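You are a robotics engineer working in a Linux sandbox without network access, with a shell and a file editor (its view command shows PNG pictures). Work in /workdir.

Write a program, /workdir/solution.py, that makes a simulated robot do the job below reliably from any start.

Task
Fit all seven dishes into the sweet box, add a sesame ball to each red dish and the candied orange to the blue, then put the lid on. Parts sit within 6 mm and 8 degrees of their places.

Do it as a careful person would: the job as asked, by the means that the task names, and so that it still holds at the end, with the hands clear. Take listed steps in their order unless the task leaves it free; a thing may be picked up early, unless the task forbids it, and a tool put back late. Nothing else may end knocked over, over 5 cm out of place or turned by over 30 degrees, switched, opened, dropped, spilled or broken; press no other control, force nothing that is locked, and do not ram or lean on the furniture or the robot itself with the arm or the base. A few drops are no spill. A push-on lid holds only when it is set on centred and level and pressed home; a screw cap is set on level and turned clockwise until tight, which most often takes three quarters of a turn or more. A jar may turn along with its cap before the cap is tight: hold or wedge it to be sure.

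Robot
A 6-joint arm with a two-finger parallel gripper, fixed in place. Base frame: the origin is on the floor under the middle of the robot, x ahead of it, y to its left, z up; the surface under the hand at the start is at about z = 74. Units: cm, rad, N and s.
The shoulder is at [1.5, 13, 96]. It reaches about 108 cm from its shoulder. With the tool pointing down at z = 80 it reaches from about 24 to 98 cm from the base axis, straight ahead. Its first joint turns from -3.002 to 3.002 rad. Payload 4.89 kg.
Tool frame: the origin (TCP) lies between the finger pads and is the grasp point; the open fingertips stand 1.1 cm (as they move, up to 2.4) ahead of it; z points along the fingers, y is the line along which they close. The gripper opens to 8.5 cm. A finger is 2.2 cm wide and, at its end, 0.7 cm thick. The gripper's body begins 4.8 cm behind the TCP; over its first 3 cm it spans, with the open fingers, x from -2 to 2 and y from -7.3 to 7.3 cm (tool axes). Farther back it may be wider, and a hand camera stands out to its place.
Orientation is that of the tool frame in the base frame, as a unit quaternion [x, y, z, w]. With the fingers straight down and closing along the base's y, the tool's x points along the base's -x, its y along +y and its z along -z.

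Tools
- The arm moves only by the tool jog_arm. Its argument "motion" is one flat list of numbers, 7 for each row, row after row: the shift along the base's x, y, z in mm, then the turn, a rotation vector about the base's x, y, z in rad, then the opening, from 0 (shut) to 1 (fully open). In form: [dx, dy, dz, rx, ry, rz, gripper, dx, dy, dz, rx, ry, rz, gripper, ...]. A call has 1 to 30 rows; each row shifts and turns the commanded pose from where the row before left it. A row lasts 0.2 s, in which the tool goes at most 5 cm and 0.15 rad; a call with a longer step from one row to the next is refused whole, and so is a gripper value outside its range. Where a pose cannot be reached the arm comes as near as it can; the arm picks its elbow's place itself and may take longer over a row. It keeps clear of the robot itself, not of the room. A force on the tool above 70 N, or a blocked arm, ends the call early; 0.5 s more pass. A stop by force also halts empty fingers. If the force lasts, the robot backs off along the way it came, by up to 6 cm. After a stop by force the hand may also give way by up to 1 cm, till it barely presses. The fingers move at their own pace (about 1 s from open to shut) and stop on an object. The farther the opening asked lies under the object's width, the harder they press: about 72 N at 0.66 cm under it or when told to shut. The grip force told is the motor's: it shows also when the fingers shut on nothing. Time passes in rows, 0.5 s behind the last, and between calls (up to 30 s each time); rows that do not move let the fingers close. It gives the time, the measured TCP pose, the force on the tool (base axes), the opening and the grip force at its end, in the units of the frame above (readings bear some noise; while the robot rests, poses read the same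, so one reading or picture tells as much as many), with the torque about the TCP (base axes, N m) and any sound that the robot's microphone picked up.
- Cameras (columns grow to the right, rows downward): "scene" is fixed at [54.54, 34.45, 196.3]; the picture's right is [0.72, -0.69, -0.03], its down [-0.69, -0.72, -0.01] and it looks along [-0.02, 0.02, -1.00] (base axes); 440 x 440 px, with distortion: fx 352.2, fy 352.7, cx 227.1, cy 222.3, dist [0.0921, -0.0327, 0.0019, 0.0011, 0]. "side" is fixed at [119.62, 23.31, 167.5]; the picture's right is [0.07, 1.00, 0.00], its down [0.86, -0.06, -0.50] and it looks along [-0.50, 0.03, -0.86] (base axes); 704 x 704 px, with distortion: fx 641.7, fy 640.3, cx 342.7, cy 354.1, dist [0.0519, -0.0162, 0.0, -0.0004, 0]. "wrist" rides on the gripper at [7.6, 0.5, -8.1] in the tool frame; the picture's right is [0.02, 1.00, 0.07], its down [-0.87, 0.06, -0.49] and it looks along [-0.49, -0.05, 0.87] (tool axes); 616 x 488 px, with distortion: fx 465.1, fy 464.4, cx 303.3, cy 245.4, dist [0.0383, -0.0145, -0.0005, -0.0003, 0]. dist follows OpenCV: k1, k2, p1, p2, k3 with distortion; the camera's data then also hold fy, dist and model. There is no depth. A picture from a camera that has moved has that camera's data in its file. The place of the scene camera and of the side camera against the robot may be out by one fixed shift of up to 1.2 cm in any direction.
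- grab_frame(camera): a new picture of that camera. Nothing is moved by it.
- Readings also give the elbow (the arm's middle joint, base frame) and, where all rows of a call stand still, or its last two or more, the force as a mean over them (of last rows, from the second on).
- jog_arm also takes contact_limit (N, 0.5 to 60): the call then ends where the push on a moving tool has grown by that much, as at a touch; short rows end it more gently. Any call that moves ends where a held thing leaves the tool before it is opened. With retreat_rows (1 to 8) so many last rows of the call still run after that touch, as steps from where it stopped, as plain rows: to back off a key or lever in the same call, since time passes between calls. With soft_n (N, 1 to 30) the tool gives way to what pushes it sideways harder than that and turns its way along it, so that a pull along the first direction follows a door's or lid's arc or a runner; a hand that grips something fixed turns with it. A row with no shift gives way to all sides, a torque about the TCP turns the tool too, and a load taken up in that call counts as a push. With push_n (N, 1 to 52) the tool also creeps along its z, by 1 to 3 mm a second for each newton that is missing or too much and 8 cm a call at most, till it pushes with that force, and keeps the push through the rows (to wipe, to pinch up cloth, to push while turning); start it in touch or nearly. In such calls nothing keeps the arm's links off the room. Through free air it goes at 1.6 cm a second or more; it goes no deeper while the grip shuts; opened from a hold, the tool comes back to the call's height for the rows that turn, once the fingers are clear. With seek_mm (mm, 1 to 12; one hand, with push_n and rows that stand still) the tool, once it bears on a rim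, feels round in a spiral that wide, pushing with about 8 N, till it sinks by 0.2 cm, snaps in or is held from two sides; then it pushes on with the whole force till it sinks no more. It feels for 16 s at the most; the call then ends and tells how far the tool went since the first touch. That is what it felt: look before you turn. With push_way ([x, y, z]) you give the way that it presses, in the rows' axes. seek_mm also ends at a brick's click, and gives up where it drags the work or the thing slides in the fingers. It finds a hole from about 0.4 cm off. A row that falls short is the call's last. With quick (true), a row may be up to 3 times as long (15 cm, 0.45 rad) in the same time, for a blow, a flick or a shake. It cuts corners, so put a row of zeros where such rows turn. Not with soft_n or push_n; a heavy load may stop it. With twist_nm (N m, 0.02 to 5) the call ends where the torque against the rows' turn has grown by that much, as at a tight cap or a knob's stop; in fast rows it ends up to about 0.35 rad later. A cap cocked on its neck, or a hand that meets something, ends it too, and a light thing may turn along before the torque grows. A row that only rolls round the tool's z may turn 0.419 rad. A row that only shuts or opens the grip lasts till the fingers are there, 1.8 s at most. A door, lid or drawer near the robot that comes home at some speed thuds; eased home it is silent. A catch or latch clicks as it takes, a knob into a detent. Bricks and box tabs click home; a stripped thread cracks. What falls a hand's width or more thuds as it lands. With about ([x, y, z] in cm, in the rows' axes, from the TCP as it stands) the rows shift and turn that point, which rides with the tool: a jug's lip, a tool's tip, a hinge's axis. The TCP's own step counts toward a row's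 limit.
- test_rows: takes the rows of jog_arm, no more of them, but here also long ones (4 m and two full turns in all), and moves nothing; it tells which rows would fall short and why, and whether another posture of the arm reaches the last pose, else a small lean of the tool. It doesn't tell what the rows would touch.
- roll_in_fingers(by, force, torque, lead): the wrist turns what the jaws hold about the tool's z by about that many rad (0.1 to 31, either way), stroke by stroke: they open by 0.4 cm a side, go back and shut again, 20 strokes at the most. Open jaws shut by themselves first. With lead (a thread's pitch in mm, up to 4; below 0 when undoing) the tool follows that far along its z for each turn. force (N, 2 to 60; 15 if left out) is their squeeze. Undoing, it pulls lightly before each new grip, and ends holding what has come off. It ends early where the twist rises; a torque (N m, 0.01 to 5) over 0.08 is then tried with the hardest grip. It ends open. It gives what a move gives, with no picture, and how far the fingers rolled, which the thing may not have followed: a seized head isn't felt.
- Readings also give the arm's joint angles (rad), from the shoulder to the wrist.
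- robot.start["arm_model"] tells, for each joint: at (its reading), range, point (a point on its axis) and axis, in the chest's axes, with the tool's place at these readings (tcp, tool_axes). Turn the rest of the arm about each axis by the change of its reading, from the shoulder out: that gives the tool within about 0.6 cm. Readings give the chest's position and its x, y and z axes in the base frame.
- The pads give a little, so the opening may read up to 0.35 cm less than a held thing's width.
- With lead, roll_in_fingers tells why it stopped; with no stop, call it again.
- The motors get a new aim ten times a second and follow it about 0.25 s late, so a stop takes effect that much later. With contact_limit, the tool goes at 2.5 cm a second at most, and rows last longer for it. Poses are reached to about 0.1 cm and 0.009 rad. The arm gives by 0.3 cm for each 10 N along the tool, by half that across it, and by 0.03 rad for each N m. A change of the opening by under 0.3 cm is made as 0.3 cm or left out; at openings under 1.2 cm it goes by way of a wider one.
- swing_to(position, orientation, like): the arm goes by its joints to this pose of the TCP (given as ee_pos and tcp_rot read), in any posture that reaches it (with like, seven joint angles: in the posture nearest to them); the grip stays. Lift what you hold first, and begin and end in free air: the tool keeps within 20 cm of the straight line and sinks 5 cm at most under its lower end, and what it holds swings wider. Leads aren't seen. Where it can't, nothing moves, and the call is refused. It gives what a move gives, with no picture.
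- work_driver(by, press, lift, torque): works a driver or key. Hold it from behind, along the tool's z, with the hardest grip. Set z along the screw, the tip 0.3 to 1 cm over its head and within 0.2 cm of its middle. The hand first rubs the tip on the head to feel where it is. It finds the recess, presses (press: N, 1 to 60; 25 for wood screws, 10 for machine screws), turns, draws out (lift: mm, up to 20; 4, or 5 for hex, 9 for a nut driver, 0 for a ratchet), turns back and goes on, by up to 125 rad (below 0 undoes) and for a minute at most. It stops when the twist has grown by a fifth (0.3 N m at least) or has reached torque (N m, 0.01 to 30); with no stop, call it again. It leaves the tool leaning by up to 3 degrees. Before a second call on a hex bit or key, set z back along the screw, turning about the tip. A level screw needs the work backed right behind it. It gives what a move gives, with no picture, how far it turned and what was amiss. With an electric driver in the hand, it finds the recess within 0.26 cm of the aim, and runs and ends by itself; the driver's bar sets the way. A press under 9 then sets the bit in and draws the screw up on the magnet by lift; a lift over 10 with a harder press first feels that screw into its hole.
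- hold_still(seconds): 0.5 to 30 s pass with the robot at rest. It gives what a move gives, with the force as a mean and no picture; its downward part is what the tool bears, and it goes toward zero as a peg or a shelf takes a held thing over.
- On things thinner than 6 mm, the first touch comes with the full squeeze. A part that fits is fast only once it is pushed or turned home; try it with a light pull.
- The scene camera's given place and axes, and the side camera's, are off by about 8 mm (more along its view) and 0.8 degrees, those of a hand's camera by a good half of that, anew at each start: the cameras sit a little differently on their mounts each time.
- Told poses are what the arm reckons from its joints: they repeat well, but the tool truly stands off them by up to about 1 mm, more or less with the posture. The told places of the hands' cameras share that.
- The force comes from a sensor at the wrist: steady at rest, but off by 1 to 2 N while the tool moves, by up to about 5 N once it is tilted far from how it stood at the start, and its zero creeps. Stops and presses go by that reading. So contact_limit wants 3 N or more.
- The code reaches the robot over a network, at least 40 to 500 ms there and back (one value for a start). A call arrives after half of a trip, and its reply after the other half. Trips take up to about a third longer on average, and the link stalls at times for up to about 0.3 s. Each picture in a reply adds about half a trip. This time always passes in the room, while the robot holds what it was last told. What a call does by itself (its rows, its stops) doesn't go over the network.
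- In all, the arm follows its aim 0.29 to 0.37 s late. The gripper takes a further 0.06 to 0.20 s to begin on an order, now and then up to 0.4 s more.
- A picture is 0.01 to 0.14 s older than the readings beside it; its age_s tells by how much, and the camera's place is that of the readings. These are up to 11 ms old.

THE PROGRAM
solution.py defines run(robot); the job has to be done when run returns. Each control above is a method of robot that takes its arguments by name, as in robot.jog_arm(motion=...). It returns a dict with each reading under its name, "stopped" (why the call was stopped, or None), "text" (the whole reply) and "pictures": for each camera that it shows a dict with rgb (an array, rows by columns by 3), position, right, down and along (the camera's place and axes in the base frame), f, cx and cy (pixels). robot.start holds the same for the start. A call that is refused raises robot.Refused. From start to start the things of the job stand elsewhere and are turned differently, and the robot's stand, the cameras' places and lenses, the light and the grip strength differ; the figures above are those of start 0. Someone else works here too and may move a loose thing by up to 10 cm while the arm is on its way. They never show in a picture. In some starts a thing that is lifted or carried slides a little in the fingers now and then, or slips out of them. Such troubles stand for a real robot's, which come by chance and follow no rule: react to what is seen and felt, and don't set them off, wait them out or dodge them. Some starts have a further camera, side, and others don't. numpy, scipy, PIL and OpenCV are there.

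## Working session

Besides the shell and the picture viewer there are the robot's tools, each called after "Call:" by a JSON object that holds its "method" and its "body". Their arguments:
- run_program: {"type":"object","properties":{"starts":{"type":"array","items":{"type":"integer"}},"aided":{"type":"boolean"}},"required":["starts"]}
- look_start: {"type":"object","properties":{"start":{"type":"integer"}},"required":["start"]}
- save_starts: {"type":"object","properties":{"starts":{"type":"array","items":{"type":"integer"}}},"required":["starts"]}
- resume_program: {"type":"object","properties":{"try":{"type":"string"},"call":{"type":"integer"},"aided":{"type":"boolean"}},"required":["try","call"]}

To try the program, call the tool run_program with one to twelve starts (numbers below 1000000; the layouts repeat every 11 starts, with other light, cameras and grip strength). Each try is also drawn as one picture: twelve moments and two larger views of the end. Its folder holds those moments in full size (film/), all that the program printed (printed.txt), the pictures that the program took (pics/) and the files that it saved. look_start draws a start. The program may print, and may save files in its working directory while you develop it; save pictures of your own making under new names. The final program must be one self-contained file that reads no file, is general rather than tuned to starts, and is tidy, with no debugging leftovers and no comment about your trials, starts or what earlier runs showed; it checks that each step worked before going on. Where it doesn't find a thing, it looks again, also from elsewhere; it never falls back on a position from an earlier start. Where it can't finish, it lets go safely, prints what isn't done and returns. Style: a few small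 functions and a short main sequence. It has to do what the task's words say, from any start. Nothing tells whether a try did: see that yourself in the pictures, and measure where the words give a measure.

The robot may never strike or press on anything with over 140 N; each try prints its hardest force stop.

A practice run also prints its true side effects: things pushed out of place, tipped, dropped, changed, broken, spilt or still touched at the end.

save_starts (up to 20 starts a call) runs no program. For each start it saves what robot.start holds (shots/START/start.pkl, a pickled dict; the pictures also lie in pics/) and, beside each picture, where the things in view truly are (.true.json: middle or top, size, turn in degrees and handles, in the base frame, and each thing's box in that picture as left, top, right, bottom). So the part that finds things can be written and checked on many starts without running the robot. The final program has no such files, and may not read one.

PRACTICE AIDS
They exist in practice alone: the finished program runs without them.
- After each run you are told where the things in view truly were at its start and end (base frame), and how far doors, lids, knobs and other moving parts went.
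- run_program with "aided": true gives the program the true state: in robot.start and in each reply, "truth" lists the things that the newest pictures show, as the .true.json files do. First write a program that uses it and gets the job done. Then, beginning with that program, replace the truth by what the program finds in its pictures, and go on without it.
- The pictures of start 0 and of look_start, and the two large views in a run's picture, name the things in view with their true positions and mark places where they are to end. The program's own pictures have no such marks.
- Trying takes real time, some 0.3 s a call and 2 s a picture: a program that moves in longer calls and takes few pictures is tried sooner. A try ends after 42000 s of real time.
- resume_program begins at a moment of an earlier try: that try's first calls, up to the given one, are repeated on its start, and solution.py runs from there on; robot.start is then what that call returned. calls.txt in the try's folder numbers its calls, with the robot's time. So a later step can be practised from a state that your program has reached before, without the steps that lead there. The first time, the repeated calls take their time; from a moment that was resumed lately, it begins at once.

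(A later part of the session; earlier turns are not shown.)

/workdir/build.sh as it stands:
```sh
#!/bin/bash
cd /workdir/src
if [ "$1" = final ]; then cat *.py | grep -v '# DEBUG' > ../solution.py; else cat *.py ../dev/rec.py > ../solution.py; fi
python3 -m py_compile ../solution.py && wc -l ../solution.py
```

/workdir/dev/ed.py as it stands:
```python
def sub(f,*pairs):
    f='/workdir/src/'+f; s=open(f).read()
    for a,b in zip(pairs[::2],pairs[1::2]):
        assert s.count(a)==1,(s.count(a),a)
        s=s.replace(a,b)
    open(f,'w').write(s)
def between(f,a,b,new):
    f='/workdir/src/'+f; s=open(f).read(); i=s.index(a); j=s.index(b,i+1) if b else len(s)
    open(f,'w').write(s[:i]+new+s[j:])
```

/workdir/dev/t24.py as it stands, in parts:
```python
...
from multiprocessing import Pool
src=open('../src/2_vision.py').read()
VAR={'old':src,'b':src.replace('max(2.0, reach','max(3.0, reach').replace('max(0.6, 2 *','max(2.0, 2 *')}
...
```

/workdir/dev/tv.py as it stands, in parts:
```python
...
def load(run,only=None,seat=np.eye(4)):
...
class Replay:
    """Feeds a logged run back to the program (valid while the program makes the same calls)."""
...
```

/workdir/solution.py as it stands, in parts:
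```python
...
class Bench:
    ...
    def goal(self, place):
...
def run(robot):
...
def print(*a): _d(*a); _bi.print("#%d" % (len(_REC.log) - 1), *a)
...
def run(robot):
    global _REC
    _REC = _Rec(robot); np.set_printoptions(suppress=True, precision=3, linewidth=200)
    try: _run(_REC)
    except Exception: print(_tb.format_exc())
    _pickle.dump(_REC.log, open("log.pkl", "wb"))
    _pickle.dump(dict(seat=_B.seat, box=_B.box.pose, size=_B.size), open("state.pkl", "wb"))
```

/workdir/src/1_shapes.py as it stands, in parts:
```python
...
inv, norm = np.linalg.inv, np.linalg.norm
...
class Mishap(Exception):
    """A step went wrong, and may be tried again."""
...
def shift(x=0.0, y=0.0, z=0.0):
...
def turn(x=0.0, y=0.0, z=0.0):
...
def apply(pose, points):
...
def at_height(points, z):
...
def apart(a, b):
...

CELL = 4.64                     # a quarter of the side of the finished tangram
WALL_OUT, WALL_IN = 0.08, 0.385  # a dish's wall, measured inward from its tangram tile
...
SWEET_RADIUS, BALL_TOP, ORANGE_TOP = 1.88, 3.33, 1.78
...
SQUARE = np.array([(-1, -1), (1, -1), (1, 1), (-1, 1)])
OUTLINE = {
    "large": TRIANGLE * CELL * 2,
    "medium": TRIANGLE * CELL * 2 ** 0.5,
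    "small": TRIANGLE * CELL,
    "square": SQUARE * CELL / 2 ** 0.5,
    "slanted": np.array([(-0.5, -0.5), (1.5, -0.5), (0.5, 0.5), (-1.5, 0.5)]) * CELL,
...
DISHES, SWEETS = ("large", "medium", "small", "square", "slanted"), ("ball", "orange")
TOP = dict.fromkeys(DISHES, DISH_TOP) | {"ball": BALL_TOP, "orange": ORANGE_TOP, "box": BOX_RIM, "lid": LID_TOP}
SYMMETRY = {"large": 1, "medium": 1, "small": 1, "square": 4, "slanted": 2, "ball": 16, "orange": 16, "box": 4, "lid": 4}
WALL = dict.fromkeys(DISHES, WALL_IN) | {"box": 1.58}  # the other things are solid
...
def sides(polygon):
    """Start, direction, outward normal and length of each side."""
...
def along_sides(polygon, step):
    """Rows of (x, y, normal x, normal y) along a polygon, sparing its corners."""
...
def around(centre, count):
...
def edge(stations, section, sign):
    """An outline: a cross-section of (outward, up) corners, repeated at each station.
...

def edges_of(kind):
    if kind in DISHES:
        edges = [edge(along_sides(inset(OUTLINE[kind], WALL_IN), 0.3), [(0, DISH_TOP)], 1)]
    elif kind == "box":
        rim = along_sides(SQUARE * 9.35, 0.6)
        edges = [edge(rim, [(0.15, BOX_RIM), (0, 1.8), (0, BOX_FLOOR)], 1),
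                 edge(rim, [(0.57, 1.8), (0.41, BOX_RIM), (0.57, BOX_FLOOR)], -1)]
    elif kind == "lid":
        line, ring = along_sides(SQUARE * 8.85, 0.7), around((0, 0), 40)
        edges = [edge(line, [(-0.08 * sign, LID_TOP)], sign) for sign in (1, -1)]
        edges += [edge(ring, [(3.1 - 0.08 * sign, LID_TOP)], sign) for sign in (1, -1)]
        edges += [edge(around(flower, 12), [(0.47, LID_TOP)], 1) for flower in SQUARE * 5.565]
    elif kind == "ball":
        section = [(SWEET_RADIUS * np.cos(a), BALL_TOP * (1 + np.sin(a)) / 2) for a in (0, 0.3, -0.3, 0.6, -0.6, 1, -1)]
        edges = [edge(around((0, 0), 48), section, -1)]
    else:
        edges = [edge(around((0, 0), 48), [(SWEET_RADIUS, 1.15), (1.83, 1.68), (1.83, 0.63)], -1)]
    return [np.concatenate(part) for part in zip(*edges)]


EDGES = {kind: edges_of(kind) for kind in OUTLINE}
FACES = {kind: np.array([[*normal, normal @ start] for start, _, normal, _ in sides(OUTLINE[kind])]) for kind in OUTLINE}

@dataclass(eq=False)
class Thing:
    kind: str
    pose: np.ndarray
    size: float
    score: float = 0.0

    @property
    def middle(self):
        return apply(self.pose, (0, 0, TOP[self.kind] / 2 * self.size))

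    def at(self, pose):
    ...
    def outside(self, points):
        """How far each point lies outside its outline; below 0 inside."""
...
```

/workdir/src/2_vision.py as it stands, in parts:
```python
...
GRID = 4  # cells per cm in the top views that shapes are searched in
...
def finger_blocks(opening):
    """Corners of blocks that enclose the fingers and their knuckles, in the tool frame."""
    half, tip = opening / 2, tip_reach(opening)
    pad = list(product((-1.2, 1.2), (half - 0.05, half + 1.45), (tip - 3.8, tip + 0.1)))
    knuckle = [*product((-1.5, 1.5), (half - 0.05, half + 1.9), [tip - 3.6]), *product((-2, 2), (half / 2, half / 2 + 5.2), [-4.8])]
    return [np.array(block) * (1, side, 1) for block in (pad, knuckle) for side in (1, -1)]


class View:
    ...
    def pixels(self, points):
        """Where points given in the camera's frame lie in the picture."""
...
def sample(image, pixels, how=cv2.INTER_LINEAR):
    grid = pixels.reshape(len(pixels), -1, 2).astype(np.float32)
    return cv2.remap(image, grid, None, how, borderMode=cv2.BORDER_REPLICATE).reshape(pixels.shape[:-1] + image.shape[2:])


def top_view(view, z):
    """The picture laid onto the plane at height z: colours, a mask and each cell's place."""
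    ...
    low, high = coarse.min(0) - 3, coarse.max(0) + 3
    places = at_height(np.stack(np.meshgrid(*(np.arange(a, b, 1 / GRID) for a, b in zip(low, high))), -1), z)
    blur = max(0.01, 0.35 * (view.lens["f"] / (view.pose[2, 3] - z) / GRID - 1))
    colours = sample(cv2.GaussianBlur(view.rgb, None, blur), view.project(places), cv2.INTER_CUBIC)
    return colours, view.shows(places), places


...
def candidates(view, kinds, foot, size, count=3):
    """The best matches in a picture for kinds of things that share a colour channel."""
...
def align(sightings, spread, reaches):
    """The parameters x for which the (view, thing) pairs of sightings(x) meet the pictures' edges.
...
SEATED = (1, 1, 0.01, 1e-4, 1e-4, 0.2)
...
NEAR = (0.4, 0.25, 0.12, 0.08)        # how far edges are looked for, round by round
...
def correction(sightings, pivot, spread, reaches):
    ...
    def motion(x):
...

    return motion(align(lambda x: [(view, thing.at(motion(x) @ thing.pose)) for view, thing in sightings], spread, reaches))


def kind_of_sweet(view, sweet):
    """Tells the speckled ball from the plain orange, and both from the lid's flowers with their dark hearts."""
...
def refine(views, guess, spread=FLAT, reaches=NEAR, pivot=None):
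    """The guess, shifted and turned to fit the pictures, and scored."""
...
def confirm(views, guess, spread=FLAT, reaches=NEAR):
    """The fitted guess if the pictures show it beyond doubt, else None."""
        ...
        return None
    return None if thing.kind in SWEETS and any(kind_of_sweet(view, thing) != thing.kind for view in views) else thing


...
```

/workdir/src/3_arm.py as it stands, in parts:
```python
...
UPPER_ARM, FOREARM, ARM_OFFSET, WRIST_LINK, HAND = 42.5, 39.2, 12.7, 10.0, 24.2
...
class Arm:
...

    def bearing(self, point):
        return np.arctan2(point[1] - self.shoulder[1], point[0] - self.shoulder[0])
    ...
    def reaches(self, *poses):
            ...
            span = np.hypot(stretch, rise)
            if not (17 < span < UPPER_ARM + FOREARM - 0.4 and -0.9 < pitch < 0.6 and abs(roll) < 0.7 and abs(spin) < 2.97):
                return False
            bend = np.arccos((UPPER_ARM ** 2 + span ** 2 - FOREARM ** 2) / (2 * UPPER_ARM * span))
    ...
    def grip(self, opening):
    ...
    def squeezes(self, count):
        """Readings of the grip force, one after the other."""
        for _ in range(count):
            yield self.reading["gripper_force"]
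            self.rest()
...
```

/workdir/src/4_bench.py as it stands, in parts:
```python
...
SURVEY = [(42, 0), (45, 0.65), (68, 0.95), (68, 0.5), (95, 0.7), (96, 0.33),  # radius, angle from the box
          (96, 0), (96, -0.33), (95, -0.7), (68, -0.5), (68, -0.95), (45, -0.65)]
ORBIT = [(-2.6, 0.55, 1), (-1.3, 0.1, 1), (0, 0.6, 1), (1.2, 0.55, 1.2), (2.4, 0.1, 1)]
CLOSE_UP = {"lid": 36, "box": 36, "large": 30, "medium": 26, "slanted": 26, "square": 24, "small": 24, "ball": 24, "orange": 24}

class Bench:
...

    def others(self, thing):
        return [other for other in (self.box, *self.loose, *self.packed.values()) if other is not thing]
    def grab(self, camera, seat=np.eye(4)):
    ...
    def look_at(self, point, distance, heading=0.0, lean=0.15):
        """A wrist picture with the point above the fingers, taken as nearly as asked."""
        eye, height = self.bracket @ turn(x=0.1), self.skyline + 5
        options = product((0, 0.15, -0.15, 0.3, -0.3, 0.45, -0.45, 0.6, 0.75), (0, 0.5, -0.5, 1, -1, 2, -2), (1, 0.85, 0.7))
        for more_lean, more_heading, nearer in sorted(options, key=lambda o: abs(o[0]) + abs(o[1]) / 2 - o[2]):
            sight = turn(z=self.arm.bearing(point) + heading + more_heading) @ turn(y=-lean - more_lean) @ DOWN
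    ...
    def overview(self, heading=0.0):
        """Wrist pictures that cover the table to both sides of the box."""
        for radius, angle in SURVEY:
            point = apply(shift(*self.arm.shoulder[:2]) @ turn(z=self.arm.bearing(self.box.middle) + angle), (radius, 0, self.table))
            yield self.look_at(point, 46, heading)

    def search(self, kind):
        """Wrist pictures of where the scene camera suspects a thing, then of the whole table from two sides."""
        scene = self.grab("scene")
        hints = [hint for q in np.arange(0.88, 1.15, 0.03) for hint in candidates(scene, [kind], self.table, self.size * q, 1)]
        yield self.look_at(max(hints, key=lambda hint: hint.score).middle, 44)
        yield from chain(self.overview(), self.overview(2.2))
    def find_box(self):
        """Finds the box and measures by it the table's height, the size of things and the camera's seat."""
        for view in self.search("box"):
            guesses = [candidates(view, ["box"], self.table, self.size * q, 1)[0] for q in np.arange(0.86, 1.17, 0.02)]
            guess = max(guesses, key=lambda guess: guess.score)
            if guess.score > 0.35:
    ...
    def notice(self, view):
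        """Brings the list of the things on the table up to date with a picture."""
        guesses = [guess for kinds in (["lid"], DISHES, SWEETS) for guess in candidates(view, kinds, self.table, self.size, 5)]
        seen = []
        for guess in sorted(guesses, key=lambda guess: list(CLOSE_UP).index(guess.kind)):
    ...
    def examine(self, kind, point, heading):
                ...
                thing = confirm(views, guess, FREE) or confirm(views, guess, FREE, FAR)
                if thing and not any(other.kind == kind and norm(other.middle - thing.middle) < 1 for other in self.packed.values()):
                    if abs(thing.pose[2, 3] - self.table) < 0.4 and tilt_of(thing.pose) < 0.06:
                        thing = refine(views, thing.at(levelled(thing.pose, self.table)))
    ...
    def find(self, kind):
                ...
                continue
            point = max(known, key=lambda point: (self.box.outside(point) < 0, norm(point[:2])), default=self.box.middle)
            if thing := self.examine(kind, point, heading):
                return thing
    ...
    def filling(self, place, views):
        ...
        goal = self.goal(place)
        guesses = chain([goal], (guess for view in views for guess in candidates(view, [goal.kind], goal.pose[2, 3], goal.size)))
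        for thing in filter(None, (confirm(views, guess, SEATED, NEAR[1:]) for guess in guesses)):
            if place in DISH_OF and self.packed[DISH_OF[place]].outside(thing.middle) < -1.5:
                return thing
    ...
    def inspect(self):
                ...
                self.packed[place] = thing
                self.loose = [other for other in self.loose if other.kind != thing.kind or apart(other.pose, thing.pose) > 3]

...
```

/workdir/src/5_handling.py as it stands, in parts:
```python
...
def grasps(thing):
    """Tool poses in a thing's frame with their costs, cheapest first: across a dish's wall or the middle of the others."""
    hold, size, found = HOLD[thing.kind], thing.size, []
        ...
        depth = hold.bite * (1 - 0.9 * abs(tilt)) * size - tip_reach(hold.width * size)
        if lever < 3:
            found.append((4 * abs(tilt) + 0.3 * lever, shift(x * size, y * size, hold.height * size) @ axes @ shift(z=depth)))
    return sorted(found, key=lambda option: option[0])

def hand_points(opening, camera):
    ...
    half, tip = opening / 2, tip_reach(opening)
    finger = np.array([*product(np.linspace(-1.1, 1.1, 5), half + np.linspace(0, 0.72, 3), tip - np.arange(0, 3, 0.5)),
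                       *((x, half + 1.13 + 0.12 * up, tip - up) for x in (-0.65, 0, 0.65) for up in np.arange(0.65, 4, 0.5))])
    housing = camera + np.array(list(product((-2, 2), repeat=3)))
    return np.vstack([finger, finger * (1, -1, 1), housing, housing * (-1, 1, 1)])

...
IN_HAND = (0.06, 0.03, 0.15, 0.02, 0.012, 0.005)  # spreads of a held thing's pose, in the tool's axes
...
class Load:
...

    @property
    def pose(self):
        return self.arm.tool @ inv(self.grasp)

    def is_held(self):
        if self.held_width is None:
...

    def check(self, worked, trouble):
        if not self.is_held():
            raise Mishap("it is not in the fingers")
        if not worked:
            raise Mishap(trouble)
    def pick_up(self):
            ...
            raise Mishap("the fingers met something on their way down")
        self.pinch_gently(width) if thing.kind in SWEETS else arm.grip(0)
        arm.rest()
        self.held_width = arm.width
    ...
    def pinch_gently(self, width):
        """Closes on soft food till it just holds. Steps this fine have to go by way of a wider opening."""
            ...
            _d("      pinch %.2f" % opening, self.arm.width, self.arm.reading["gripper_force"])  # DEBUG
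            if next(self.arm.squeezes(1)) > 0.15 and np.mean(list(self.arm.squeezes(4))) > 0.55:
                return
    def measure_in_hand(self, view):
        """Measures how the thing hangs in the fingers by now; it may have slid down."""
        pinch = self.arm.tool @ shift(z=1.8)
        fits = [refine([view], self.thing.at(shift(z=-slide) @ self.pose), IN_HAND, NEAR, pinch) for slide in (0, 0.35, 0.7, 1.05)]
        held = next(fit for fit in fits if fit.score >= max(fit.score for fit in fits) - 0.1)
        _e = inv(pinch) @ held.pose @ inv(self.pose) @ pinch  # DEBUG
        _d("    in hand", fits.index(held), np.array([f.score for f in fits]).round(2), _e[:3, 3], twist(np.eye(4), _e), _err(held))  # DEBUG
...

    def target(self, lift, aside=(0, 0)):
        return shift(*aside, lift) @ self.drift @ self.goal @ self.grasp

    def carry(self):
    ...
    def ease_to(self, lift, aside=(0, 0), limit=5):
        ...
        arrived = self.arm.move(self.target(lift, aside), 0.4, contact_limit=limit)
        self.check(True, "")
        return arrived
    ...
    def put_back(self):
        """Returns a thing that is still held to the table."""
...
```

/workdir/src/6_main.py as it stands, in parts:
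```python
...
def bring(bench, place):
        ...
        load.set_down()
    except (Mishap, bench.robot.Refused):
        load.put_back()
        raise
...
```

View /workdir/dev/a.png

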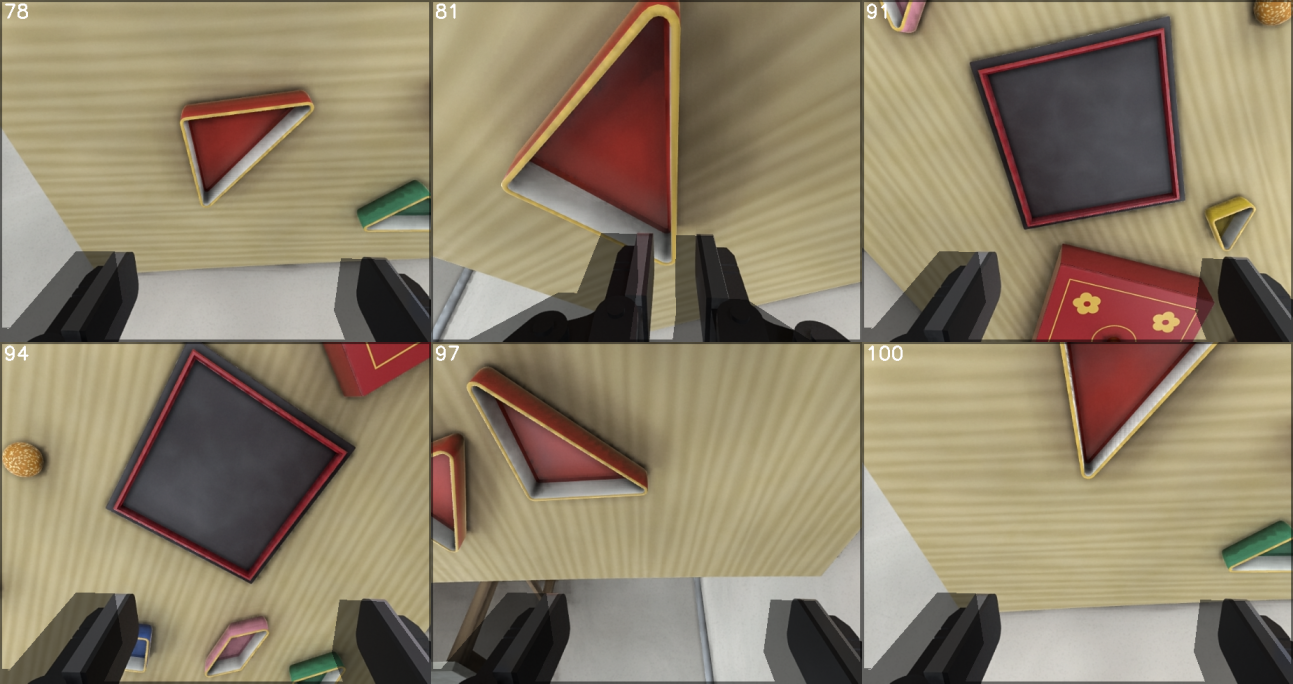

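```bash
cd /workdir && cp -r src src_018 && cd dev && cat > e40.py <<'E'
from ed import *
sub('1_shapes.py',
'''        line, ring = along_sides(SQUARE * 8.85, 0.7), around((0, 0), 40)
        edges = [edge(line, [''','''        border, ring = along_sides(SQUARE * 8.85, 0.7), around((0, 0), 40)
        edges = [edge(border, [''',
'CELL = 4.64                     #','CELL = 4.64                      #',
'''def edges_of(kind):
''','''def edges_of(kind):
    """The edges by which a kind of thing is known: gold rims, the box's red rim, the lid's pattern, a sweet's outline."""
''',
'''class Thing:
    kind''','''class Thing:
    """A shape at a pose; score tells how well the pictures bear it out."""
    kind''')
sub('3_arm.py',
'''    def bearing(self, point):''','''    @property
    def squeeze(self):
        return self.reading["gripper_force"]

    def bearing(self, point):''',
'''            yield self.reading["gripper_force"]''','''            yield self.squeeze''')
sub('5_handling.py',
'''        self.pinch_gently(width) if thing.kind in SWEETS else arm.grip(0)
''','''        if thing.kind in SWEETS:
            self.pinch_gently(width)
        else:
            arm.grip(0)
''',
'next(self.arm.squeezes(1)) > 0.15','self.arm.squeeze > 0.15',
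'''    def check(self, worked, trouble):
        if not self.is_held():
            raise Mishap("it is not in the fingers")
''','''    def check_hold(self):
        if not self.is_held():
            raise Mishap("it is not in the fingers")

    def check(self, worked, trouble):
        self.check_hold()
''',
'self.check(True, "")','self.check_hold()',
'''    def target(self, lift, aside=(0, 0)):
''','''    def target(self, lift, aside=(0, 0)):
        """The tool pose that holds the thing so far above and aside of its goal."""
''')
sub('6_main.py','''    except (Mishap, bench.robot.Refused):
        load.put_back()''','''    except Exception:
        load.put_back()''')
E
python3 e40.py && cd .. && ./build.sh final && python3 - <<'E'
import ast,re,collections
s=open('/workdir/solution.py').read()
t=ast.parse(s)
names=set()
for n in ast.walk(t):
    if isinstance(n,(ast.FunctionDef,ast.ClassDef)): names.add(n.name)
    if isinstance(n,ast.Name) and isinstance(n.ctx,ast.Store): names.add(n.id)
    if isinstance(n,ast.alias): names.add(n.asname or n.name)
print('used once:',[n for n in names if len(re.findall(r'\b'+n+r'\b',s))<2])
L=s.split('\n')
print('long',[(i+1,len(l)) for i,l in enumerate(L) if len(l)>120])
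print([i+1 for i,l in enumerate(L) if l.startswith('# ---') and (L[i-1] or L[i-2] or not L[i-3])])
print(sorted([(n.end_lineno-n.lineno+1,n.name) for n in ast.walk(t) if isinstance(n,ast.FunctionDef)])[-6:])
print(re.findall(r'.*(?:_d\(|truth|open\(|DEBUG).*',s))
E
python3 -m pyflakes solution.py 2>&1 | head
```

```text
1088 ../solution.py
used once: []
long [(113, 121), (154, 122), (175, 121), (234, 132), (284, 122), (415, 124), (512, 123), (603, 128), (651, 124), (667, 133), (673, 127), (706, 127), (728, 133), (744, 121), (753, 129), (772, 125), (805, 123), (815, 126), (823, 126), (942, 131)]
[]
[(15, 'plan'), (16, 'examine'), (18, 'match'), (18, 'pick_up'), (19, 'align'), (19, 'edges_of')]
[]
python3.13: No module named pyflakes
```

```bash
cd /workdir/dev && cat > e41.py <<'E'
from ed import *
sub('1_shapes.py',
'SYMMETRY = {"large": 1, "medium": 1, "small": 1, "square": 4, "slanted": 2, "ball": 16, "orange": 16, "box": 4, "lid": 4}',
'SYMMETRY = dict.fromkeys(DISHES, 1) | dict.fromkeys(SWEETS, 16) | {"square": 4, "slanted": 2, "box": 4, "lid": 4}',
'''"""The edges by which a kind of thing is known: gold rims, the box's red rim, the lid's pattern, a sweet's outline."""''',
'''"""The edges that a thing is known by: a dish's or the box's rim, the lid's pattern, a sweet's outline."""''',
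'''        section = [(SWEET_RADIUS * np.cos(a), BALL_TOP * (1 + np.sin(a)) / 2) for a in (0, 0.3, -0.3, 0.6, -0.6, 1, -1)]
''','''        latitudes = (0, 0.3, -0.3, 0.6, -0.6, 1, -1)
        section = [(SWEET_RADIUS * np.cos(a), BALL_TOP * (1 + np.sin(a)) / 2) for a in latitudes]
''')
sub('2_vision.py',
'''[tip - 3.6]), *product((-2, 2)''','''[tip - 3.6]),
               *product((-2, 2)''',
'''    places = at_height(np.stack(np.meshgrid(*(np.arange(a, b, 1 / GRID) for a, b in zip(low, high))), -1), z)
''','''    ticks = [np.arange(a, b, 1 / GRID) for a, b in zip(low, high)]
    places = at_height(np.stack(np.meshgrid(*ticks), -1), z)
''',
'''    return cv2.remap(image, grid, None, how, borderMode=cv2.BORDER_REPLICATE).reshape(pixels.shape[:-1] + image.shape[2:])
''','''    values = cv2.remap(image, grid, None, how, borderMode=cv2.BORDER_REPLICATE)
    return values.reshape(pixels.shape[:-1] + image.shape[2:])
''',
'''    return None if thing.kind in SWEETS and any(kind_of_sweet(view, thing) != thing.kind for view in views) else thing
''','''    if thing.kind in SWEETS and any(kind_of_sweet(view, thing) != thing.kind for view in views):
        return None
    return thing
''',
'''    return motion(align(lambda x: [(view, thing.at(motion(x) @ thing.pose)) for view, thing in sightings], spread, reaches))
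''','''    def moved(x):
        return [(view, thing.at(motion(x) @ thing.pose)) for view, thing in sightings]

    return motion(align(moved, spread, reaches))
''')
sub('3_arm.py',
'''            if not (17 < span < UPPER_ARM + FOREARM - 0.4 and -0.9 < pitch < 0.6 and abs(roll) < 0.7 and abs(spin) < 2.97):
''','''            wrist_free = -0.9 < pitch < 0.6 and abs(roll) < 0.7 and abs(spin) < 2.97
            if not (wrist_free and 17 < span < UPPER_ARM + FOREARM - 0.4):
''')
sub('4_bench.py',
'CLOSE_UP = {"lid": 36, "box": 36, "large": 30, "medium": 26, "slanted": 26, "square": 24, "small": 24, "ball": 24, "orange": 24}',
'''CLOSE_UP = {"lid": 36, "box": 36, "large": 30, "medium": 26, "slanted": 26,  # viewing distance, biggest thing first
            "square": 24, "small": 24, "ball": 24, "orange": 24}''',
'''(1.2, 0.55, 1.2), (2.4, 0.1, 1)]''','''(1.2, 0.55, 1.2), (2.4, 0.1, 1)]  # heading, lean, distance''',
'''        for radius, angle in SURVEY:
            point = apply(shift(*self.arm.shoulder[:2]) @ turn(z=self.arm.bearing(self.box.middle) + angle), (radius, 0, self.table))
            yield self.look_at(point, 46, heading)
''','''        toward_box = shift(*self.arm.shoulder[:2], self.table) @ turn(z=self.arm.bearing(self.box.middle))
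        for radius, angle in SURVEY:
            yield self.look_at(apply(toward_box @ turn(z=angle), (radius, 0, 0)), 46, heading)
''',
'''        options = product((0, 0.15, -0.15, 0.3, -0.3, 0.45, -0.45, 0.6, 0.75), (0, 0.5, -0.5, 1, -1, 2, -2), (1, 0.85, 0.7))
''','''        leans, headings = (0, 0.15, -0.15, 0.3, -0.3, 0.45, -0.45, 0.6, 0.75), (0, 0.5, -0.5, 1, -1, 2, -2)
        options = product(leans, headings, (1, 0.85, 0.7))
''',
'''        scene = self.grab("scene")
        hints = [hint for q in np.arange(0.88, 1.15, 0.03) for hint in candidates(scene, [kind], self.table, self.size * q, 1)]
''','''        scene, sizes = self.grab("scene"), self.size * np.arange(0.88, 1.15, 0.03)
        hints = [hint for size in sizes for hint in candidates(scene, [kind], self.table, size, 1)]
''',
'''        for view in self.search("box"):
            guesses = [candidates(view, ["box"], self.table, self.size * q, 1)[0] for q in np.arange(0.86, 1.17, 0.02)]
''','''        sizes = self.size * np.arange(0.86, 1.17, 0.02)
        for view in self.search("box"):
            guesses = [candidates(view, ["box"], self.table, size, 1)[0] for size in sizes]
''',
'''        guesses = [guess for kinds in (["lid"], DISHES, SWEETS) for guess in candidates(view, kinds, self.table, self.size, 5)]
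''','''        guesses = chain(*(candidates(view, kinds, self.table, self.size, 5) for kinds in (["lid"], DISHES, SWEETS)))
''',
'''                if thing and not any(other.kind == kind and norm(other.middle - thing.middle) < 1 for other in self.packed.values()):
''','''                if thing and not self.is_packed(thing):
''',
'''    def others(self, thing):''','''    def is_packed(self, thing):
        return any(other.kind == thing.kind and norm(other.middle - thing.middle) < 1 for other in self.packed.values())

    def others(self, thing):''',
'''            point = max(known, key=lambda point: (self.box.outside(point) < 0, norm(point[:2])), default=self.box.middle)
''','''            point = max(known, key=lambda p: (self.box.outside(p) < 0, norm(p[:2])), default=self.box.middle)
''',
'''        guesses = chain([goal], (guess for view in views for guess in candidates(view, [goal.kind], goal.pose[2, 3], goal.size)))
        for thing in filter(None, (confirm(views, guess, SEATED, NEAR[1:]) for guess in guesses)):
''','''        guesses = (guess for view in views for guess in candidates(view, [goal.kind], goal.pose[2, 3], goal.size))
        for thing in filter(None, (confirm(views, guess, SEATED, NEAR[1:]) for guess in chain([goal], guesses))):
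''',
'''self.loose = [other for other in self.loose if other.kind != thing.kind or apart(other.pose, thing.pose) > 3]''',
'''self.loose = [old for old in self.loose if old.kind != thing.kind or apart(old.pose, thing.pose) > 3]''')
sub('5_handling.py',
'''"""Tool poses in a thing's frame with their costs, cheapest first: across a dish's wall or the middle of the others."""''',
'''"""(cost, tool pose in the thing's frame), cheapest first: across a dish's wall, a sweet or the lid's knob."""''',
'''        if lever < 3:
            found.append((4 * abs(tilt) + 0.3 * lever, shift(x * size, y * size, hold.height * size) @ axes @ shift(z=depth)))
''','''        grasp = shift(x * size, y * size, hold.height * size) @ axes @ shift(z=depth)
        if lever < 3:
            found.append((4 * abs(tilt) + 0.3 * lever, grasp))
''',
'''    finger = np.array([*product(np.linspace(-1.1, 1.1, 5), half + np.linspace(0, 0.72, 3), tip - np.arange(0, 3, 0.5)),
                       *((x, half + 1.13 + 0.12 * up, tip - up) for x in (-0.65, 0, 0.65) for up in np.arange(0.65, 4, 0.5))])
    housing = camera + np.array(list(product((-2, 2), repeat=3)))
''','''    pad = product(np.linspace(-1.1, 1.1, 5), half + np.linspace(0, 0.72, 3), tip - np.arange(0, 3, 0.5))
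    back = ((x, half + 1.13 + 0.12 * up, tip - up) for x in (-0.65, 0, 0.65) for up in np.arange(0.65, 4, 0.5))
    finger, housing = np.array([*pad, *back]), camera + np.array(list(product((-2, 2), repeat=3)))
''',
'''        pinch = self.arm.tool @ shift(z=1.8)
        fits = [refine([view], self.thing.at(shift(z=-slide) @ self.pose), IN_HAND, NEAR, pinch) for slide in (0, 0.35, 0.7, 1.05)]
''','''        pinch = self.arm.tool @ shift(z=1.8)
        guesses = [self.thing.at(shift(z=-slide) @ self.pose) for slide in (0, 0.35, 0.7, 1.05)]
        fits = [refine([view], guess, IN_HAND, NEAR, pinch) for guess in guesses]
''')
E
python3 e41.py && cd .. && ./build.sh final && awk 'length>120{print FILENAME":"FNR": "length}' solution.py; python3 -c "import solution"; ./build.sh
```

```text
1106 ../solution.py
solution.py:176: 121
1156 ../solution.py
```

```bash
cd /workdir/dev && python3 - <<'E'
from ed import *
sub('1_shapes.py','FACES = {kind: np.array([[*normal, normal @ start] for start, _, normal, _ in sides(OUTLINE[kind])]) for kind in OUTLINE}',
'''FACES = {kind: np.array([[*normal, normal @ start] for start, _, normal, _ in sides(outline)])
         for kind, outline in OUTLINE.items()}''')
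E
cat > t31.py <<'E'
exec(open('tv.py').read())
def _d(*a): pass
r=Replay(sys.argv[1]); calls=[]
class W:
    start=r.start; Refused=r.Refused
    def __getattr__(s,n):
        def f(**kw):
            calls.append((n,kw)); return getattr(r,n)(**kw)
        return f
try: run(W())
except Done: print('done early')
print(len(calls),len(r.full)-1,max(np.abs(np.subtract(k['motion'],o[1]['motion'])).max() for (n,k),o in zip(calls,r.full[1:]) if n=='jog_arm'))
E
time python3 t31.py 018_start124; cd .. && ./build.sh final && md5sum solution.py
```

```text
first red dish: it is not in the fingers
first red dish: it is not in the fingers
The box is packed and closed.
613 613 3.552713678800501e-13
1107 ../solution.py
f00a7b75163915adc0c0060f53ad137f  solution.py
real	0m37.213s
user	0m36.425s
sys	0m0.709s
```

Call:
{"method": "run_program", "body": {"starts": [220,221,222,223,224,225,226,227,228,229,230], "aided": false}}

```text
start 220: the program ran to its end; ended at 1021 s after 547 calls; force stops 0; side effects: none; picture: runs/019_start220/film.png
truly, at the start (base frame, cm): large dish middle [82.4, 6.4, 75.5], turned 65.0 degrees; large dish middle [96.3, 30.2, 75.5], turned -105.0 degrees; medium dish middle [51.4, 26.3, 75.5], turned -122.0 degrees; small dish middle [75.4, 15.8, 75.5], turned -162.0 degrees; small dish middle [11.6, 74.5, 75.5], turned -75.0 degrees; square dish middle [31.8, 46.5, 75.5], turned 100.0 degrees; slanted dish middle [73.9, 27.5, 75.5], turned 60.0 degrees; sesame ball middle [40.9, 37.5, 75.7], turned -16.0 degrees; sesame ball middle [86.6, 48.4, 75.7], turned 43.0 degrees; candied orange middle [30.1, 58.3, 74.9], turned -113.0 degrees; box lid middle [43.0, 74.1, 77.5], turned -37.0 degrees
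truly, at the end (base frame, cm): large dish middle [72.3, 45.6, 76.3], turned 102.0 degrees; large dish middle [66.5, 49.3, 76.3], turned -168.0 degrees; medium dish middle [62.3, 36.5, 76.3], turned 147.0 degrees; small dish middle [68.0, 42.2, 76.3], turned 13.0 degrees; small dish middle [59.5, 47.7, 76.3], turned -78.0 degrees; square dish middle [63.0, 43.7, 76.3], turned 148.0 degrees; slanted dish middle [71.3, 38.3, 76.3], turned 12.0 degrees; sesame ball middle [73.5, 45.8, 76.8], turned -62.0 degrees; sesame ball middle [66.3, 50.4, 76.8], turned 87.0 degrees; candied orange middle [63.1, 43.6, 76.0], turned -145.0 degrees; box lid middle [67.5, 44.7, 78.3], turned -78.0 degrees; sweet box middle [67.5, 44.7, 75.1], turned -78.0 degrees
medium dish: it is no longer where it was
The box is packed and closed.

start 221: the program ran to its end; ended at 898 s after 545 calls; force stops 0; side effects: none; picture: runs/019_start221/film.png
truly, at the start (base frame, cm): large dish middle [79.5, 36.1, 76.4], turned 163.0 degrees; large dish middle [93.6, 9.3, 76.4], turned -152.0 degrees; medium dish middle [38.2, 13.7, 76.4], turned -45.0 degrees; small dish middle [60.9, 15.8, 76.4], turned 157.0 degrees; small dish middle [23.4, 32.6, 76.4], turned 132.0 degrees; square dish middle [68.8, 7.0, 76.4], turned -80.0 degrees; slanted dish middle [57.2, -2.5, 76.4], turned -63.0 degrees; sesame ball middle [17.0, 72.4, 76.6], turned -77.0 degrees; sesame ball middle [36.6, 42.9, 76.6], turned 48.0 degrees; candied orange middle [26.1, 63.2, 75.8], turned -166.0 degrees; box lid middle [47.5, 69.2, 78.4], turned -111.0 degrees; sweet box middle [50.9, 33.3, 75.9], turned -55.0 degrees
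truly, at the end (base frame, cm): large dish middle [54.8, 36.1, 77.1], turned 125.0 degrees; large dish middle [48.1, 37.2, 77.1], turned -144.0 degrees; medium dish middle [49.3, 23.7, 77.1], turned 170.0 degrees; small dish middle [52.2, 31.2, 77.1], turned 35.0 degrees; small dish middle [42.4, 32.9, 77.1], turned -55.0 degrees; square dish middle [47.2, 30.6, 77.1], turned -100.0 degrees; slanted dish middle [56.8, 28.9, 77.1], turned 35.0 degrees; sesame ball middle [47.5, 37.9, 77.7], turned -176.0 degrees; sesame ball middle [55.7, 36.7, 77.7], turned 38.0 degrees; candied orange middle [47.2, 30.6, 76.9], turned 171.0 degrees; box lid middle [50.9, 33.3, 79.1], turned -145.0 degrees; sweet box middle [50.9, 33.3, 75.9], turned -55.0 degrees
medium dish: it is not in the fingers
The box is packed and closed.

start 222: the program ran to its end; ended at 895 s after 526 calls; force stops 0; side effects: none; picture: runs/019_start222/film.png
truly, at the start (base frame, cm): large dish middle [84.3, 43.3, 75.9], turned 53.0 degrees; large dish middle [90.4, 11.2, 75.9], turned -146.0 degrees; medium dish middle [71.2, 21.5, 75.9], turned 105.0 degrees; small dish middle [25.9, 75.5, 75.9], turned -44.0 degrees; small dish middle [25.1, 49.9, 75.9], turned -26.0 degrees; square dish middle [43.3, 31.0, 75.9], turned -51.0 degrees; slanted dish middle [60.4, 20.1, 75.9], turned -18.0 degrees; sesame ball middle [66.6, 2.6, 76.1], turned -90.0 degrees; sesame ball middle [32.7, 60.6, 76.1], turned 106.0 degrees; candied orange middle [11.4, 62.6, 75.2], turned 133.0 degrees; box lid middle [52.5, 82.6, 78.0], turned 123.0 degrees; sweet box middle [61.4, 46.7, 75.4], turned -8.0 degrees
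truly, at the end (base frame, cm): large dish middle [56.3, 47.5, 76.7], turned -98.0 degrees; large dish middle [62.1, 51.7, 76.7], turned 172.0 degrees; medium dish middle [67.7, 38.3, 76.7], turned -143.0 degrees; small dish middle [64.0, 46.3, 76.7], turned 82.0 degrees; small dish middle [55.4, 39.8, 76.7], turned -8.0 degrees; square dish middle [60.7, 41.7, 76.7], turned -53.0 degrees; slanted dish middle [69.1, 48.0, 76.7], turned 82.0 degrees; sesame ball middle [62.2, 52.8, 77.3], turned 24.0 degrees; sesame ball middle [55.4, 47.7, 77.3], turned 39.0 degrees; candied orange middle [60.8, 41.7, 76.4], turned 44.0 degrees; box lid middle [61.4, 46.7, 78.8], turned 82.0 degrees; sweet box middle [61.4, 46.7, 75.4], turned -8.0 degrees
second red dish: it is no longer where it was
The box is packed and closed.

start 223: the program ran to its end; ended at 934 s after 579 calls; force stops 0; side effects: none; picture: runs/019_start223/film.png
truly, at the start (base frame, cm): large dish middle [86.9, -8.3, 75.0], turned 102.0 degrees; large dish middle [106.1, 7.0, 75.0], turned 175.0 degrees; medium dish middle [102.3, 32.0, 75.0], turned 123.0 degrees; small dish middle [49.2, 47.8, 75.0], turned -98.0 degrees; small dish middle [41.0, 59.3, 75.0], turned 4.0 degrees; square dish middle [80.7, 13.8, 75.0], turned -46.0 degrees; slanted dish middle [90.3, 26.6, 75.0], turned -65.0 degrees; sesame ball middle [61.9, 4.2, 75.2], turned -103.0 degrees; sesame ball middle [53.1, 23.3, 75.2], turned 136.0 degrees; candied orange middle [37.5, 69.8, 74.4], turned 54.0 degrees; box lid middle [59.6, 68.1, 77.0], turned 175.0 degrees
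truly, at the end (base frame, cm): large dish middle [67.1, 45.0, 75.8], turned -158.0 degrees; large dish middle [73.5, 42.2, 75.8], turned 113.0 degrees; medium dish middle [65.3, 31.4, 75.8], turned 158.0 degrees; small dish middle [60.4, 41.8, 75.8], turned -67.0 degrees; small dish middle [69.9, 38.1, 75.8], turned 23.0 degrees; square dish middle [64.6, 38.5, 75.8], turned -21.0 degrees; slanted dish middle [73.9, 34.8, 75.8], turned 23.0 degrees; sesame ball middle [66.8, 45.9, 76.3], turned 41.0 degrees; sesame ball middle [74.5, 42.6, 76.3], turned 114.0 degrees; candied orange middle [64.6, 38.6, 75.5], turned 20.0 degrees; box lid middle [69.0, 40.3, 77.8], turned 113.0 degrees; sweet box middle [68.9, 40.4, 74.6], turned -67.0 degrees
blue dish: it is not in the fingers
The box is packed and closed.

start 224: the program ran to its end; ended at 996 s after 540 calls; force stops 0; side effects: none; picture: runs/019_start224/film.png
truly, at the start (base frame, cm): large dish middle [72.3, 29.4, 75.0], turned 71.0 degrees; large dish middle [70.2, 59.6, 75.0], turned -151.0 degrees; medium dish middle [42.5, 77.3, 75.0], turned -76.0 degrees; small dish middle [29.0, 31.6, 75.0], turned 83.0 degrees; small dish middle [51.9, 74.4, 75.0], turned -102.0 degrees; square dish middle [54.0, 29.4, 75.0], turned 155.0 degrees; slanted dish middle [58.8, 48.3, 75.0], turned -158.0 degrees; sesame ball middle [12.6, 53.6, 75.2], turned 1.0 degrees; sesame ball middle [-0.8, 47.8, 75.2], turned 48.0 degrees; candied orange middle [-12.5, 84.9, 74.3], turned 10.0 degrees; box lid middle [9.2, 82.9, 77.2], turned 107.0 degrees; sweet box middle [33.4, 55.3, 74.5], turned -18.0 degrees
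truly, at the end (base frame, cm): large dish middle [35.1, 60.5, 75.8], turned 162.0 degrees; large dish middle [28.2, 56.8, 75.8], turned -107.0 degrees; medium dish middle [38.4, 45.7, 75.8], turned -153.0 degrees; small dish middle [26.1, 49.2, 75.8], turned -18.0 degrees; small dish middle [36.0, 54.4, 75.8], turned 72.0 degrees; square dish middle [32.0, 50.4, 75.8], turned -153.0 degrees; slanted dish middle [41.6, 55.5, 75.8], turned -108.0 degrees; sesame ball middle [27.2, 57.0, 76.4], turned -61.0 degrees; sesame ball middle [35.4, 61.7, 76.4], turned 64.0 degrees; candied orange middle [31.9, 50.5, 75.6], turned 26.0 degrees; box lid middle [33.3, 55.3, 78.0], turned 72.0 degrees; sweet box middle [33.4, 55.3, 74.5], turned -18.0 degrees
medium dish: it is not in the fingers
The box is packed and closed.

start 225: the program ran to its end; ended at 824 s after 505 calls; force stops 0; side effects: none; picture: runs/019_start225/film.png
truly, at the start (base frame, cm): large dish middle [62.4, 61.0, 76.1], turned 125.0 degrees; large dish middle [88.6, 36.1, 76.1], turned 69.0 degrees; medium dish middle [60.3, 23.1, 76.1], turned 122.0 degrees; small dish middle [4.0, 79.1, 76.1], turned 37.0 degrees; small dish middle [11.5, 44.1, 76.1], turned 16.0 degrees; square dish middle [74.4, 14.9, 76.1], turned 79.0 degrees; slanted dish middle [66.4, 31.4, 76.1], turned 167.0 degrees; sesame ball middle [23.6, 36.2, 76.3], turned -48.0 degrees; sesame ball middle [49.9, 25.2, 76.3], turned -18.0 degrees; candied orange middle [8.3, 50.4, 75.5], turned -29.0 degrees; box lid middle [27.6, 76.0, 78.1], turned 128.0 degrees
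truly, at the end (base frame, cm): large dish middle [43.3, 54.1, 76.8], turned 127.0 degrees; large dish middle [36.5, 55.1, 76.8], turned -143.0 degrees; medium dish middle [37.9, 41.6, 76.8], turned 171.0 degrees; small dish middle [40.9, 49.2, 76.8], turned 37.0 degrees; small dish middle [30.8, 50.6, 76.8], turned -54.0 degrees; square dish middle [35.7, 48.5, 76.8], turned 172.0 degrees; slanted dish middle [45.4, 47.0, 76.8], turned -143.0 degrees; sesame ball middle [44.1, 54.7, 77.4], turned -70.0 degrees; sesame ball middle [35.9, 55.9, 77.4], turned 51.0 degrees; candied orange middle [35.9, 48.5, 76.6], turned -60.0 degrees; box lid middle [39.2, 51.2, 78.8], turned 127.0 degrees; sweet box middle [39.3, 51.2, 75.6], turned -53.0 degrees
The box is packed and closed.

start 226: the program ran to its end; ended at 893 s after 534 calls; force stops 0; side effects: none; picture: runs/019_start226/film.png
truly, at the start (base frame, cm): large dish middle [96.8, 18.4, 75.0], turned 17.0 degrees; large dish middle [93.9, 38.6, 75.0], turned 55.0 degrees; medium dish middle [79.1, 50.0, 75.0], turned 152.0 degrees; small dish middle [35.3, 50.6, 75.0], turned -51.0 degrees; small dish middle [22.6, 66.1, 75.0], turned -42.0 degrees; square dish middle [76.2, 6.1, 75.0], turned -53.0 degrees; slanted dish middle [80.3, 30.8, 75.0], turned -82.0 degrees; sesame ball middle [45.5, 25.2, 75.2], turned -102.0 degrees; sesame ball middle [13.5, 77.3, 75.2], turned -23.0 degrees; candied orange middle [27.0, 50.6, 74.4], turned -132.0 degrees; box lid middle [52.8, 76.9, 77.1], turned -108.0 degrees; sweet box middle [60.4, 45.4, 74.5], turned 4.0 degrees
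truly, at the end (base frame, cm): large dish middle [60.1, 50.4, 75.8], turned -176.0 degrees; large dish middle [65.4, 45.6, 75.8], turned 94.0 degrees; medium dish middle [53.7, 37.5, 75.8], turned 139.0 degrees; small dish middle [52.4, 49.7, 75.8], turned -85.0 degrees; small dish middle [60.5, 42.7, 75.8], turned 4.0 degrees; square dish middle [55.5, 44.9, 75.8], turned -41.0 degrees; slanted dish middle [63.4, 38.2, 75.8], turned -176.0 degrees; sesame ball middle [66.6, 45.7, 76.4], turned -156.0 degrees; sesame ball middle [60.1, 51.5, 76.4], turned 26.0 degrees; candied orange middle [55.6, 45.0, 75.6], turned -172.0 degrees; box lid middle [60.4, 45.3, 77.9], turned -86.0 degrees; sweet box middle [60.4, 45.4, 74.5], turned 4.0 degrees
The box is packed and closed.

start 227: the program ran to its end; ended at 1072 s after 597 calls; force stops 0; side effects: none; picture: runs/019_start227/film.png
truly, at the start (base frame, cm): large dish middle [108.0, 13.7, 75.6], turned 170.0 degrees; large dish middle [109.3, -15.9, 75.6], turned 134.0 degrees; medium dish middle [91.0, -5.2, 75.6], turned -79.0 degrees; small dish middle [82.7, -14.7, 75.6], turned -39.0 degrees; small dish middle [59.2, 31.7, 75.6], turned -11.0 degrees; square dish middle [69.5, 65.9, 75.6], turned -121.0 degrees; slanted dish middle [67.4, -7.5, 75.6], turned 116.0 degrees; sesame ball middle [59.9, 13.9, 75.8], turned -175.0 degrees; sesame ball middle [56.0, 63.6, 75.8], turned -146.0 degrees; candied orange middle [46.4, 32.3, 74.9], turned 118.0 degrees; box lid middle [80.4, 44.1, 77.7], turned -168.0 degrees; sweet box middle [77.7, 14.9, 75.1], turned -69.0 degrees
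truly, at the end (base frame, cm): large dish middle [82.4, 16.7, 76.4], turned 110.0 degrees; large dish middle [75.9, 19.8, 76.4], turned -159.0 degrees; medium dish middle [73.4, 5.4, 76.4], turned 155.0 degrees; small dish middle [78.6, 12.4, 76.4], turned 21.0 degrees; small dish middle [68.7, 16.8, 76.4], turned -70.0 degrees; square dish middle [73.0, 13.2, 76.4], turned -114.0 degrees; slanted dish middle [82.6, 8.8, 76.4], turned -159.0 degrees; sesame ball middle [59.9, 13.9, 75.8], turned -175.0 degrees; sesame ball middle [56.0, 63.6, 75.8], turned -146.0 degrees; candied orange middle [46.4, 32.3, 74.9], turned 118.0 degrees; box lid middle [80.4, 44.1, 77.7], turned -168.0 degrees; sweet box middle [77.7, 14.9, 75.1], turned -69.0 degrees
medium dish: it is not in the fingers
Stopped, as the medium dish cannot be put in its place. Not done: medium dish, first sesame ball, second sesame ball, candied orange, lid.

start 228: the program ran to its end; ended at 899 s after 531 calls; force stops 0; side effects: none; picture: runs/019_start228/film.png
truly, at the start (base frame, cm): large dish middle [89.1, 50.0, 76.2], turned -14.0 degrees; large dish middle [92.8, 3.6, 76.2], turned -177.0 degrees; medium dish middle [68.6, -0.3, 76.2], turned -169.0 degrees; small dish middle [67.3, 14.0, 76.2], turned -142.0 degrees; small dish middle [37.4, 35.7, 76.2], turned 5.0 degrees; square dish middle [46.7, 42.1, 76.2], turned 8.0 degrees; slanted dish middle [80.8, 19.4, 76.2], turned -83.0 degrees; sesame ball middle [51.3, 24.4, 76.4], turned 144.0 degrees; sesame ball middle [29.2, 62.0, 76.4], turned -7.0 degrees; candied orange middle [26.2, 50.5, 75.5], turned 48.0 degrees; box lid middle [65.0, 67.8, 78.3], turned -56.0 degrees
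truly, at the end (base frame, cm): large dish middle [63.8, 37.8, 77.0], turned -144.0 degrees; large dish middle [71.0, 36.6, 77.0], turned 126.0 degrees; medium dish middle [65.1, 23.2, 77.0], turned 171.0 degrees; small dish middle [68.2, 31.4, 77.0], turned 36.0 degrees; small dish middle [57.5, 33.0, 77.0], turned -55.0 degrees; square dish middle [62.7, 30.6, 77.0], turned -9.0 degrees; slanted dish middle [73.2, 28.9, 77.0], turned 36.0 degrees; sesame ball middle [71.9, 37.3, 77.6], turned 122.0 degrees; sesame ball middle [63.1, 38.6, 77.6], turned -118.0 degrees; candied orange middle [62.8, 30.6, 76.7], turned 26.0 degrees; box lid middle [66.8, 33.6, 79.1], turned -54.0 degrees; sweet box middle [66.7, 33.6, 75.7], turned -54.0 degrees
first red dish: it is not in the fingers
The box is packed and closed.

start 229: the program ran to its end; ended at 841 s after 482 calls; force stops 0; side effects: none; picture: runs/019_start229/film.png
truly, at the start (base frame, cm): large dish middle [77.2, 34.2, 74.6], turned 130.0 degrees; large dish middle [89.7, 25.0, 74.6], turned -47.0 degrees; medium dish middle [83.4, 12.4, 74.6], turned 148.0 degrees; small dish middle [26.4, 44.4, 74.6], turned -92.0 degrees; small dish middle [70.5, 17.3, 74.6], turned -50.0 degrees; square dish middle [54.1, 15.2, 74.6], turned -171.0 degrees; slanted dish middle [80.2, 50.2, 74.6], turned -160.0 degrees; sesame ball middle [30.4, 34.3, 74.7], turned -27.0 degrees; sesame ball middle [34.9, 47.0, 74.7], turned 5.0 degrees; candied orange middle [19.0, 48.0, 73.9], turned -179.0 degrees; box lid middle [37.8, 75.9, 76.6], turned 147.0 degrees
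truly, at the end (base frame, cm): large dish middle [59.5, 38.2, 75.3], turned 103.0 degrees; large dish middle [53.4, 42.0, 75.3], turned -167.0 degrees; medium dish middle [49.3, 28.7, 75.3], turned 148.0 degrees; small dish middle [46.2, 40.2, 75.3], turned -76.0 degrees; small dish middle [55.1, 34.7, 75.3], turned 14.0 degrees; square dish middle [50.0, 36.2, 75.3], turned -121.0 degrees; slanted dish middle [58.5, 30.7, 75.3], turned -167.0 degrees; sesame ball middle [60.6, 38.4, 75.9], turned -72.0 degrees; sesame ball middle [53.2, 43.0, 75.9], turned 50.0 degrees; candied orange middle [50.1, 36.3, 75.1], turned 128.0 degrees; box lid middle [54.6, 37.3, 77.4], turned 103.0 degrees; sweet box middle [54.5, 37.2, 74.1], turned -77.0 degrees
The box is packed and closed.

start 230: the program ran to its end; ended at 959 s after 570 calls; force stops 0; side effects: none; picture: runs/019_start230/film.png
truly, at the start (base frame, cm): large dish middle [78.5, 65.0, 76.1], turned -52.0 degrees; large dish middle [94.3, 45.8, 76.1], turned -123.0 degrees; medium dish middle [41.3, 37.0, 76.1], turned -23.0 degrees; small dish middle [67.9, 19.4, 76.1], turned -110.0 degrees; small dish middle [24.8, 66.2, 76.1], turned 105.0 degrees; square dish middle [89.4, 23.4, 76.1], turned -17.0 degrees; slanted dish middle [81.2, 37.6, 76.1], turned -29.0 degrees; sesame ball middle [12.6, 73.0, 76.3], turned -10.0 degrees; sesame ball middle [21.7, 89.5, 76.3], turned 6.0 degrees; candied orange middle [33.1, 51.7, 75.4], turned -168.0 degrees; box lid middle [41.5, 80.4, 78.3], turned 55.0 degrees
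truly, at the end (base frame, cm): large dish middle [59.8, 54.9, 76.9], turned 133.0 degrees; large dish middle [52.2, 55.1, 76.9], turned -137.0 degrees; medium dish middle [55.6, 40.3, 76.9], turned 178.0 degrees; small dish middle [46.5, 49.3, 76.9], turned -46.0 degrees; small dish middle [57.8, 49.1, 76.9], turned 43.0 degrees; square dish middle [52.1, 47.6, 76.9], turned -1.0 degrees; slanted dish middle [63.2, 47.3, 76.9], turned 44.0 degrees; sesame ball middle [60.7, 55.7, 77.5], turned -25.0 degrees; sesame ball middle [51.5, 55.8, 77.5], turned -98.0 degrees; candied orange middle [52.2, 47.7, 76.7], turned 179.0 degrees; box lid middle [55.8, 51.2, 79.2], turned 43.0 degrees; sweet box middle [55.9, 51.2, 75.6], turned -46.0 degrees
The box is packed and closed.
```

```bash
cd /workdir && cp solution.py final_019.py && ls runs/019_start227/pics | grep -c png; ls runs/019_start227/pics | tail -8; grep -n grab_frame runs/019_start227/calls.txt | wc -l; cd dev; cat > t32.py <<'E'
import cv2,glob,numpy as np
F=sorted(glob.glob('/workdir/runs/019_start227/pics/*_wrist.png'),key=lambda f:int(f.split('/')[-1].split('_')[0]))[-9:]
ims=[]
for f in F:
    im=cv2.imread(f); cv2.putText(im,f.split('/')[-1][:3],(5,25),0,.9,(255,255,255),2); ims.append(cv2.resize(im,None,fx=.8,fy=.8,interpolation=cv2.INTER_AREA))
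cv2.imwrite('a.png',np.vstack([np.hstack(ims[k:k+3]) for k in range(0,9,3)]))
E
python3 t32.py; cd ..; ./build.sh
```

```text
136
635_wrist.json
635_wrist.png
640_wrist.json
640_wrist.png
651_wrist.json
651_wrist.png
654_wrist.json
654_wrist.png
133
1157 ../solution.py
```

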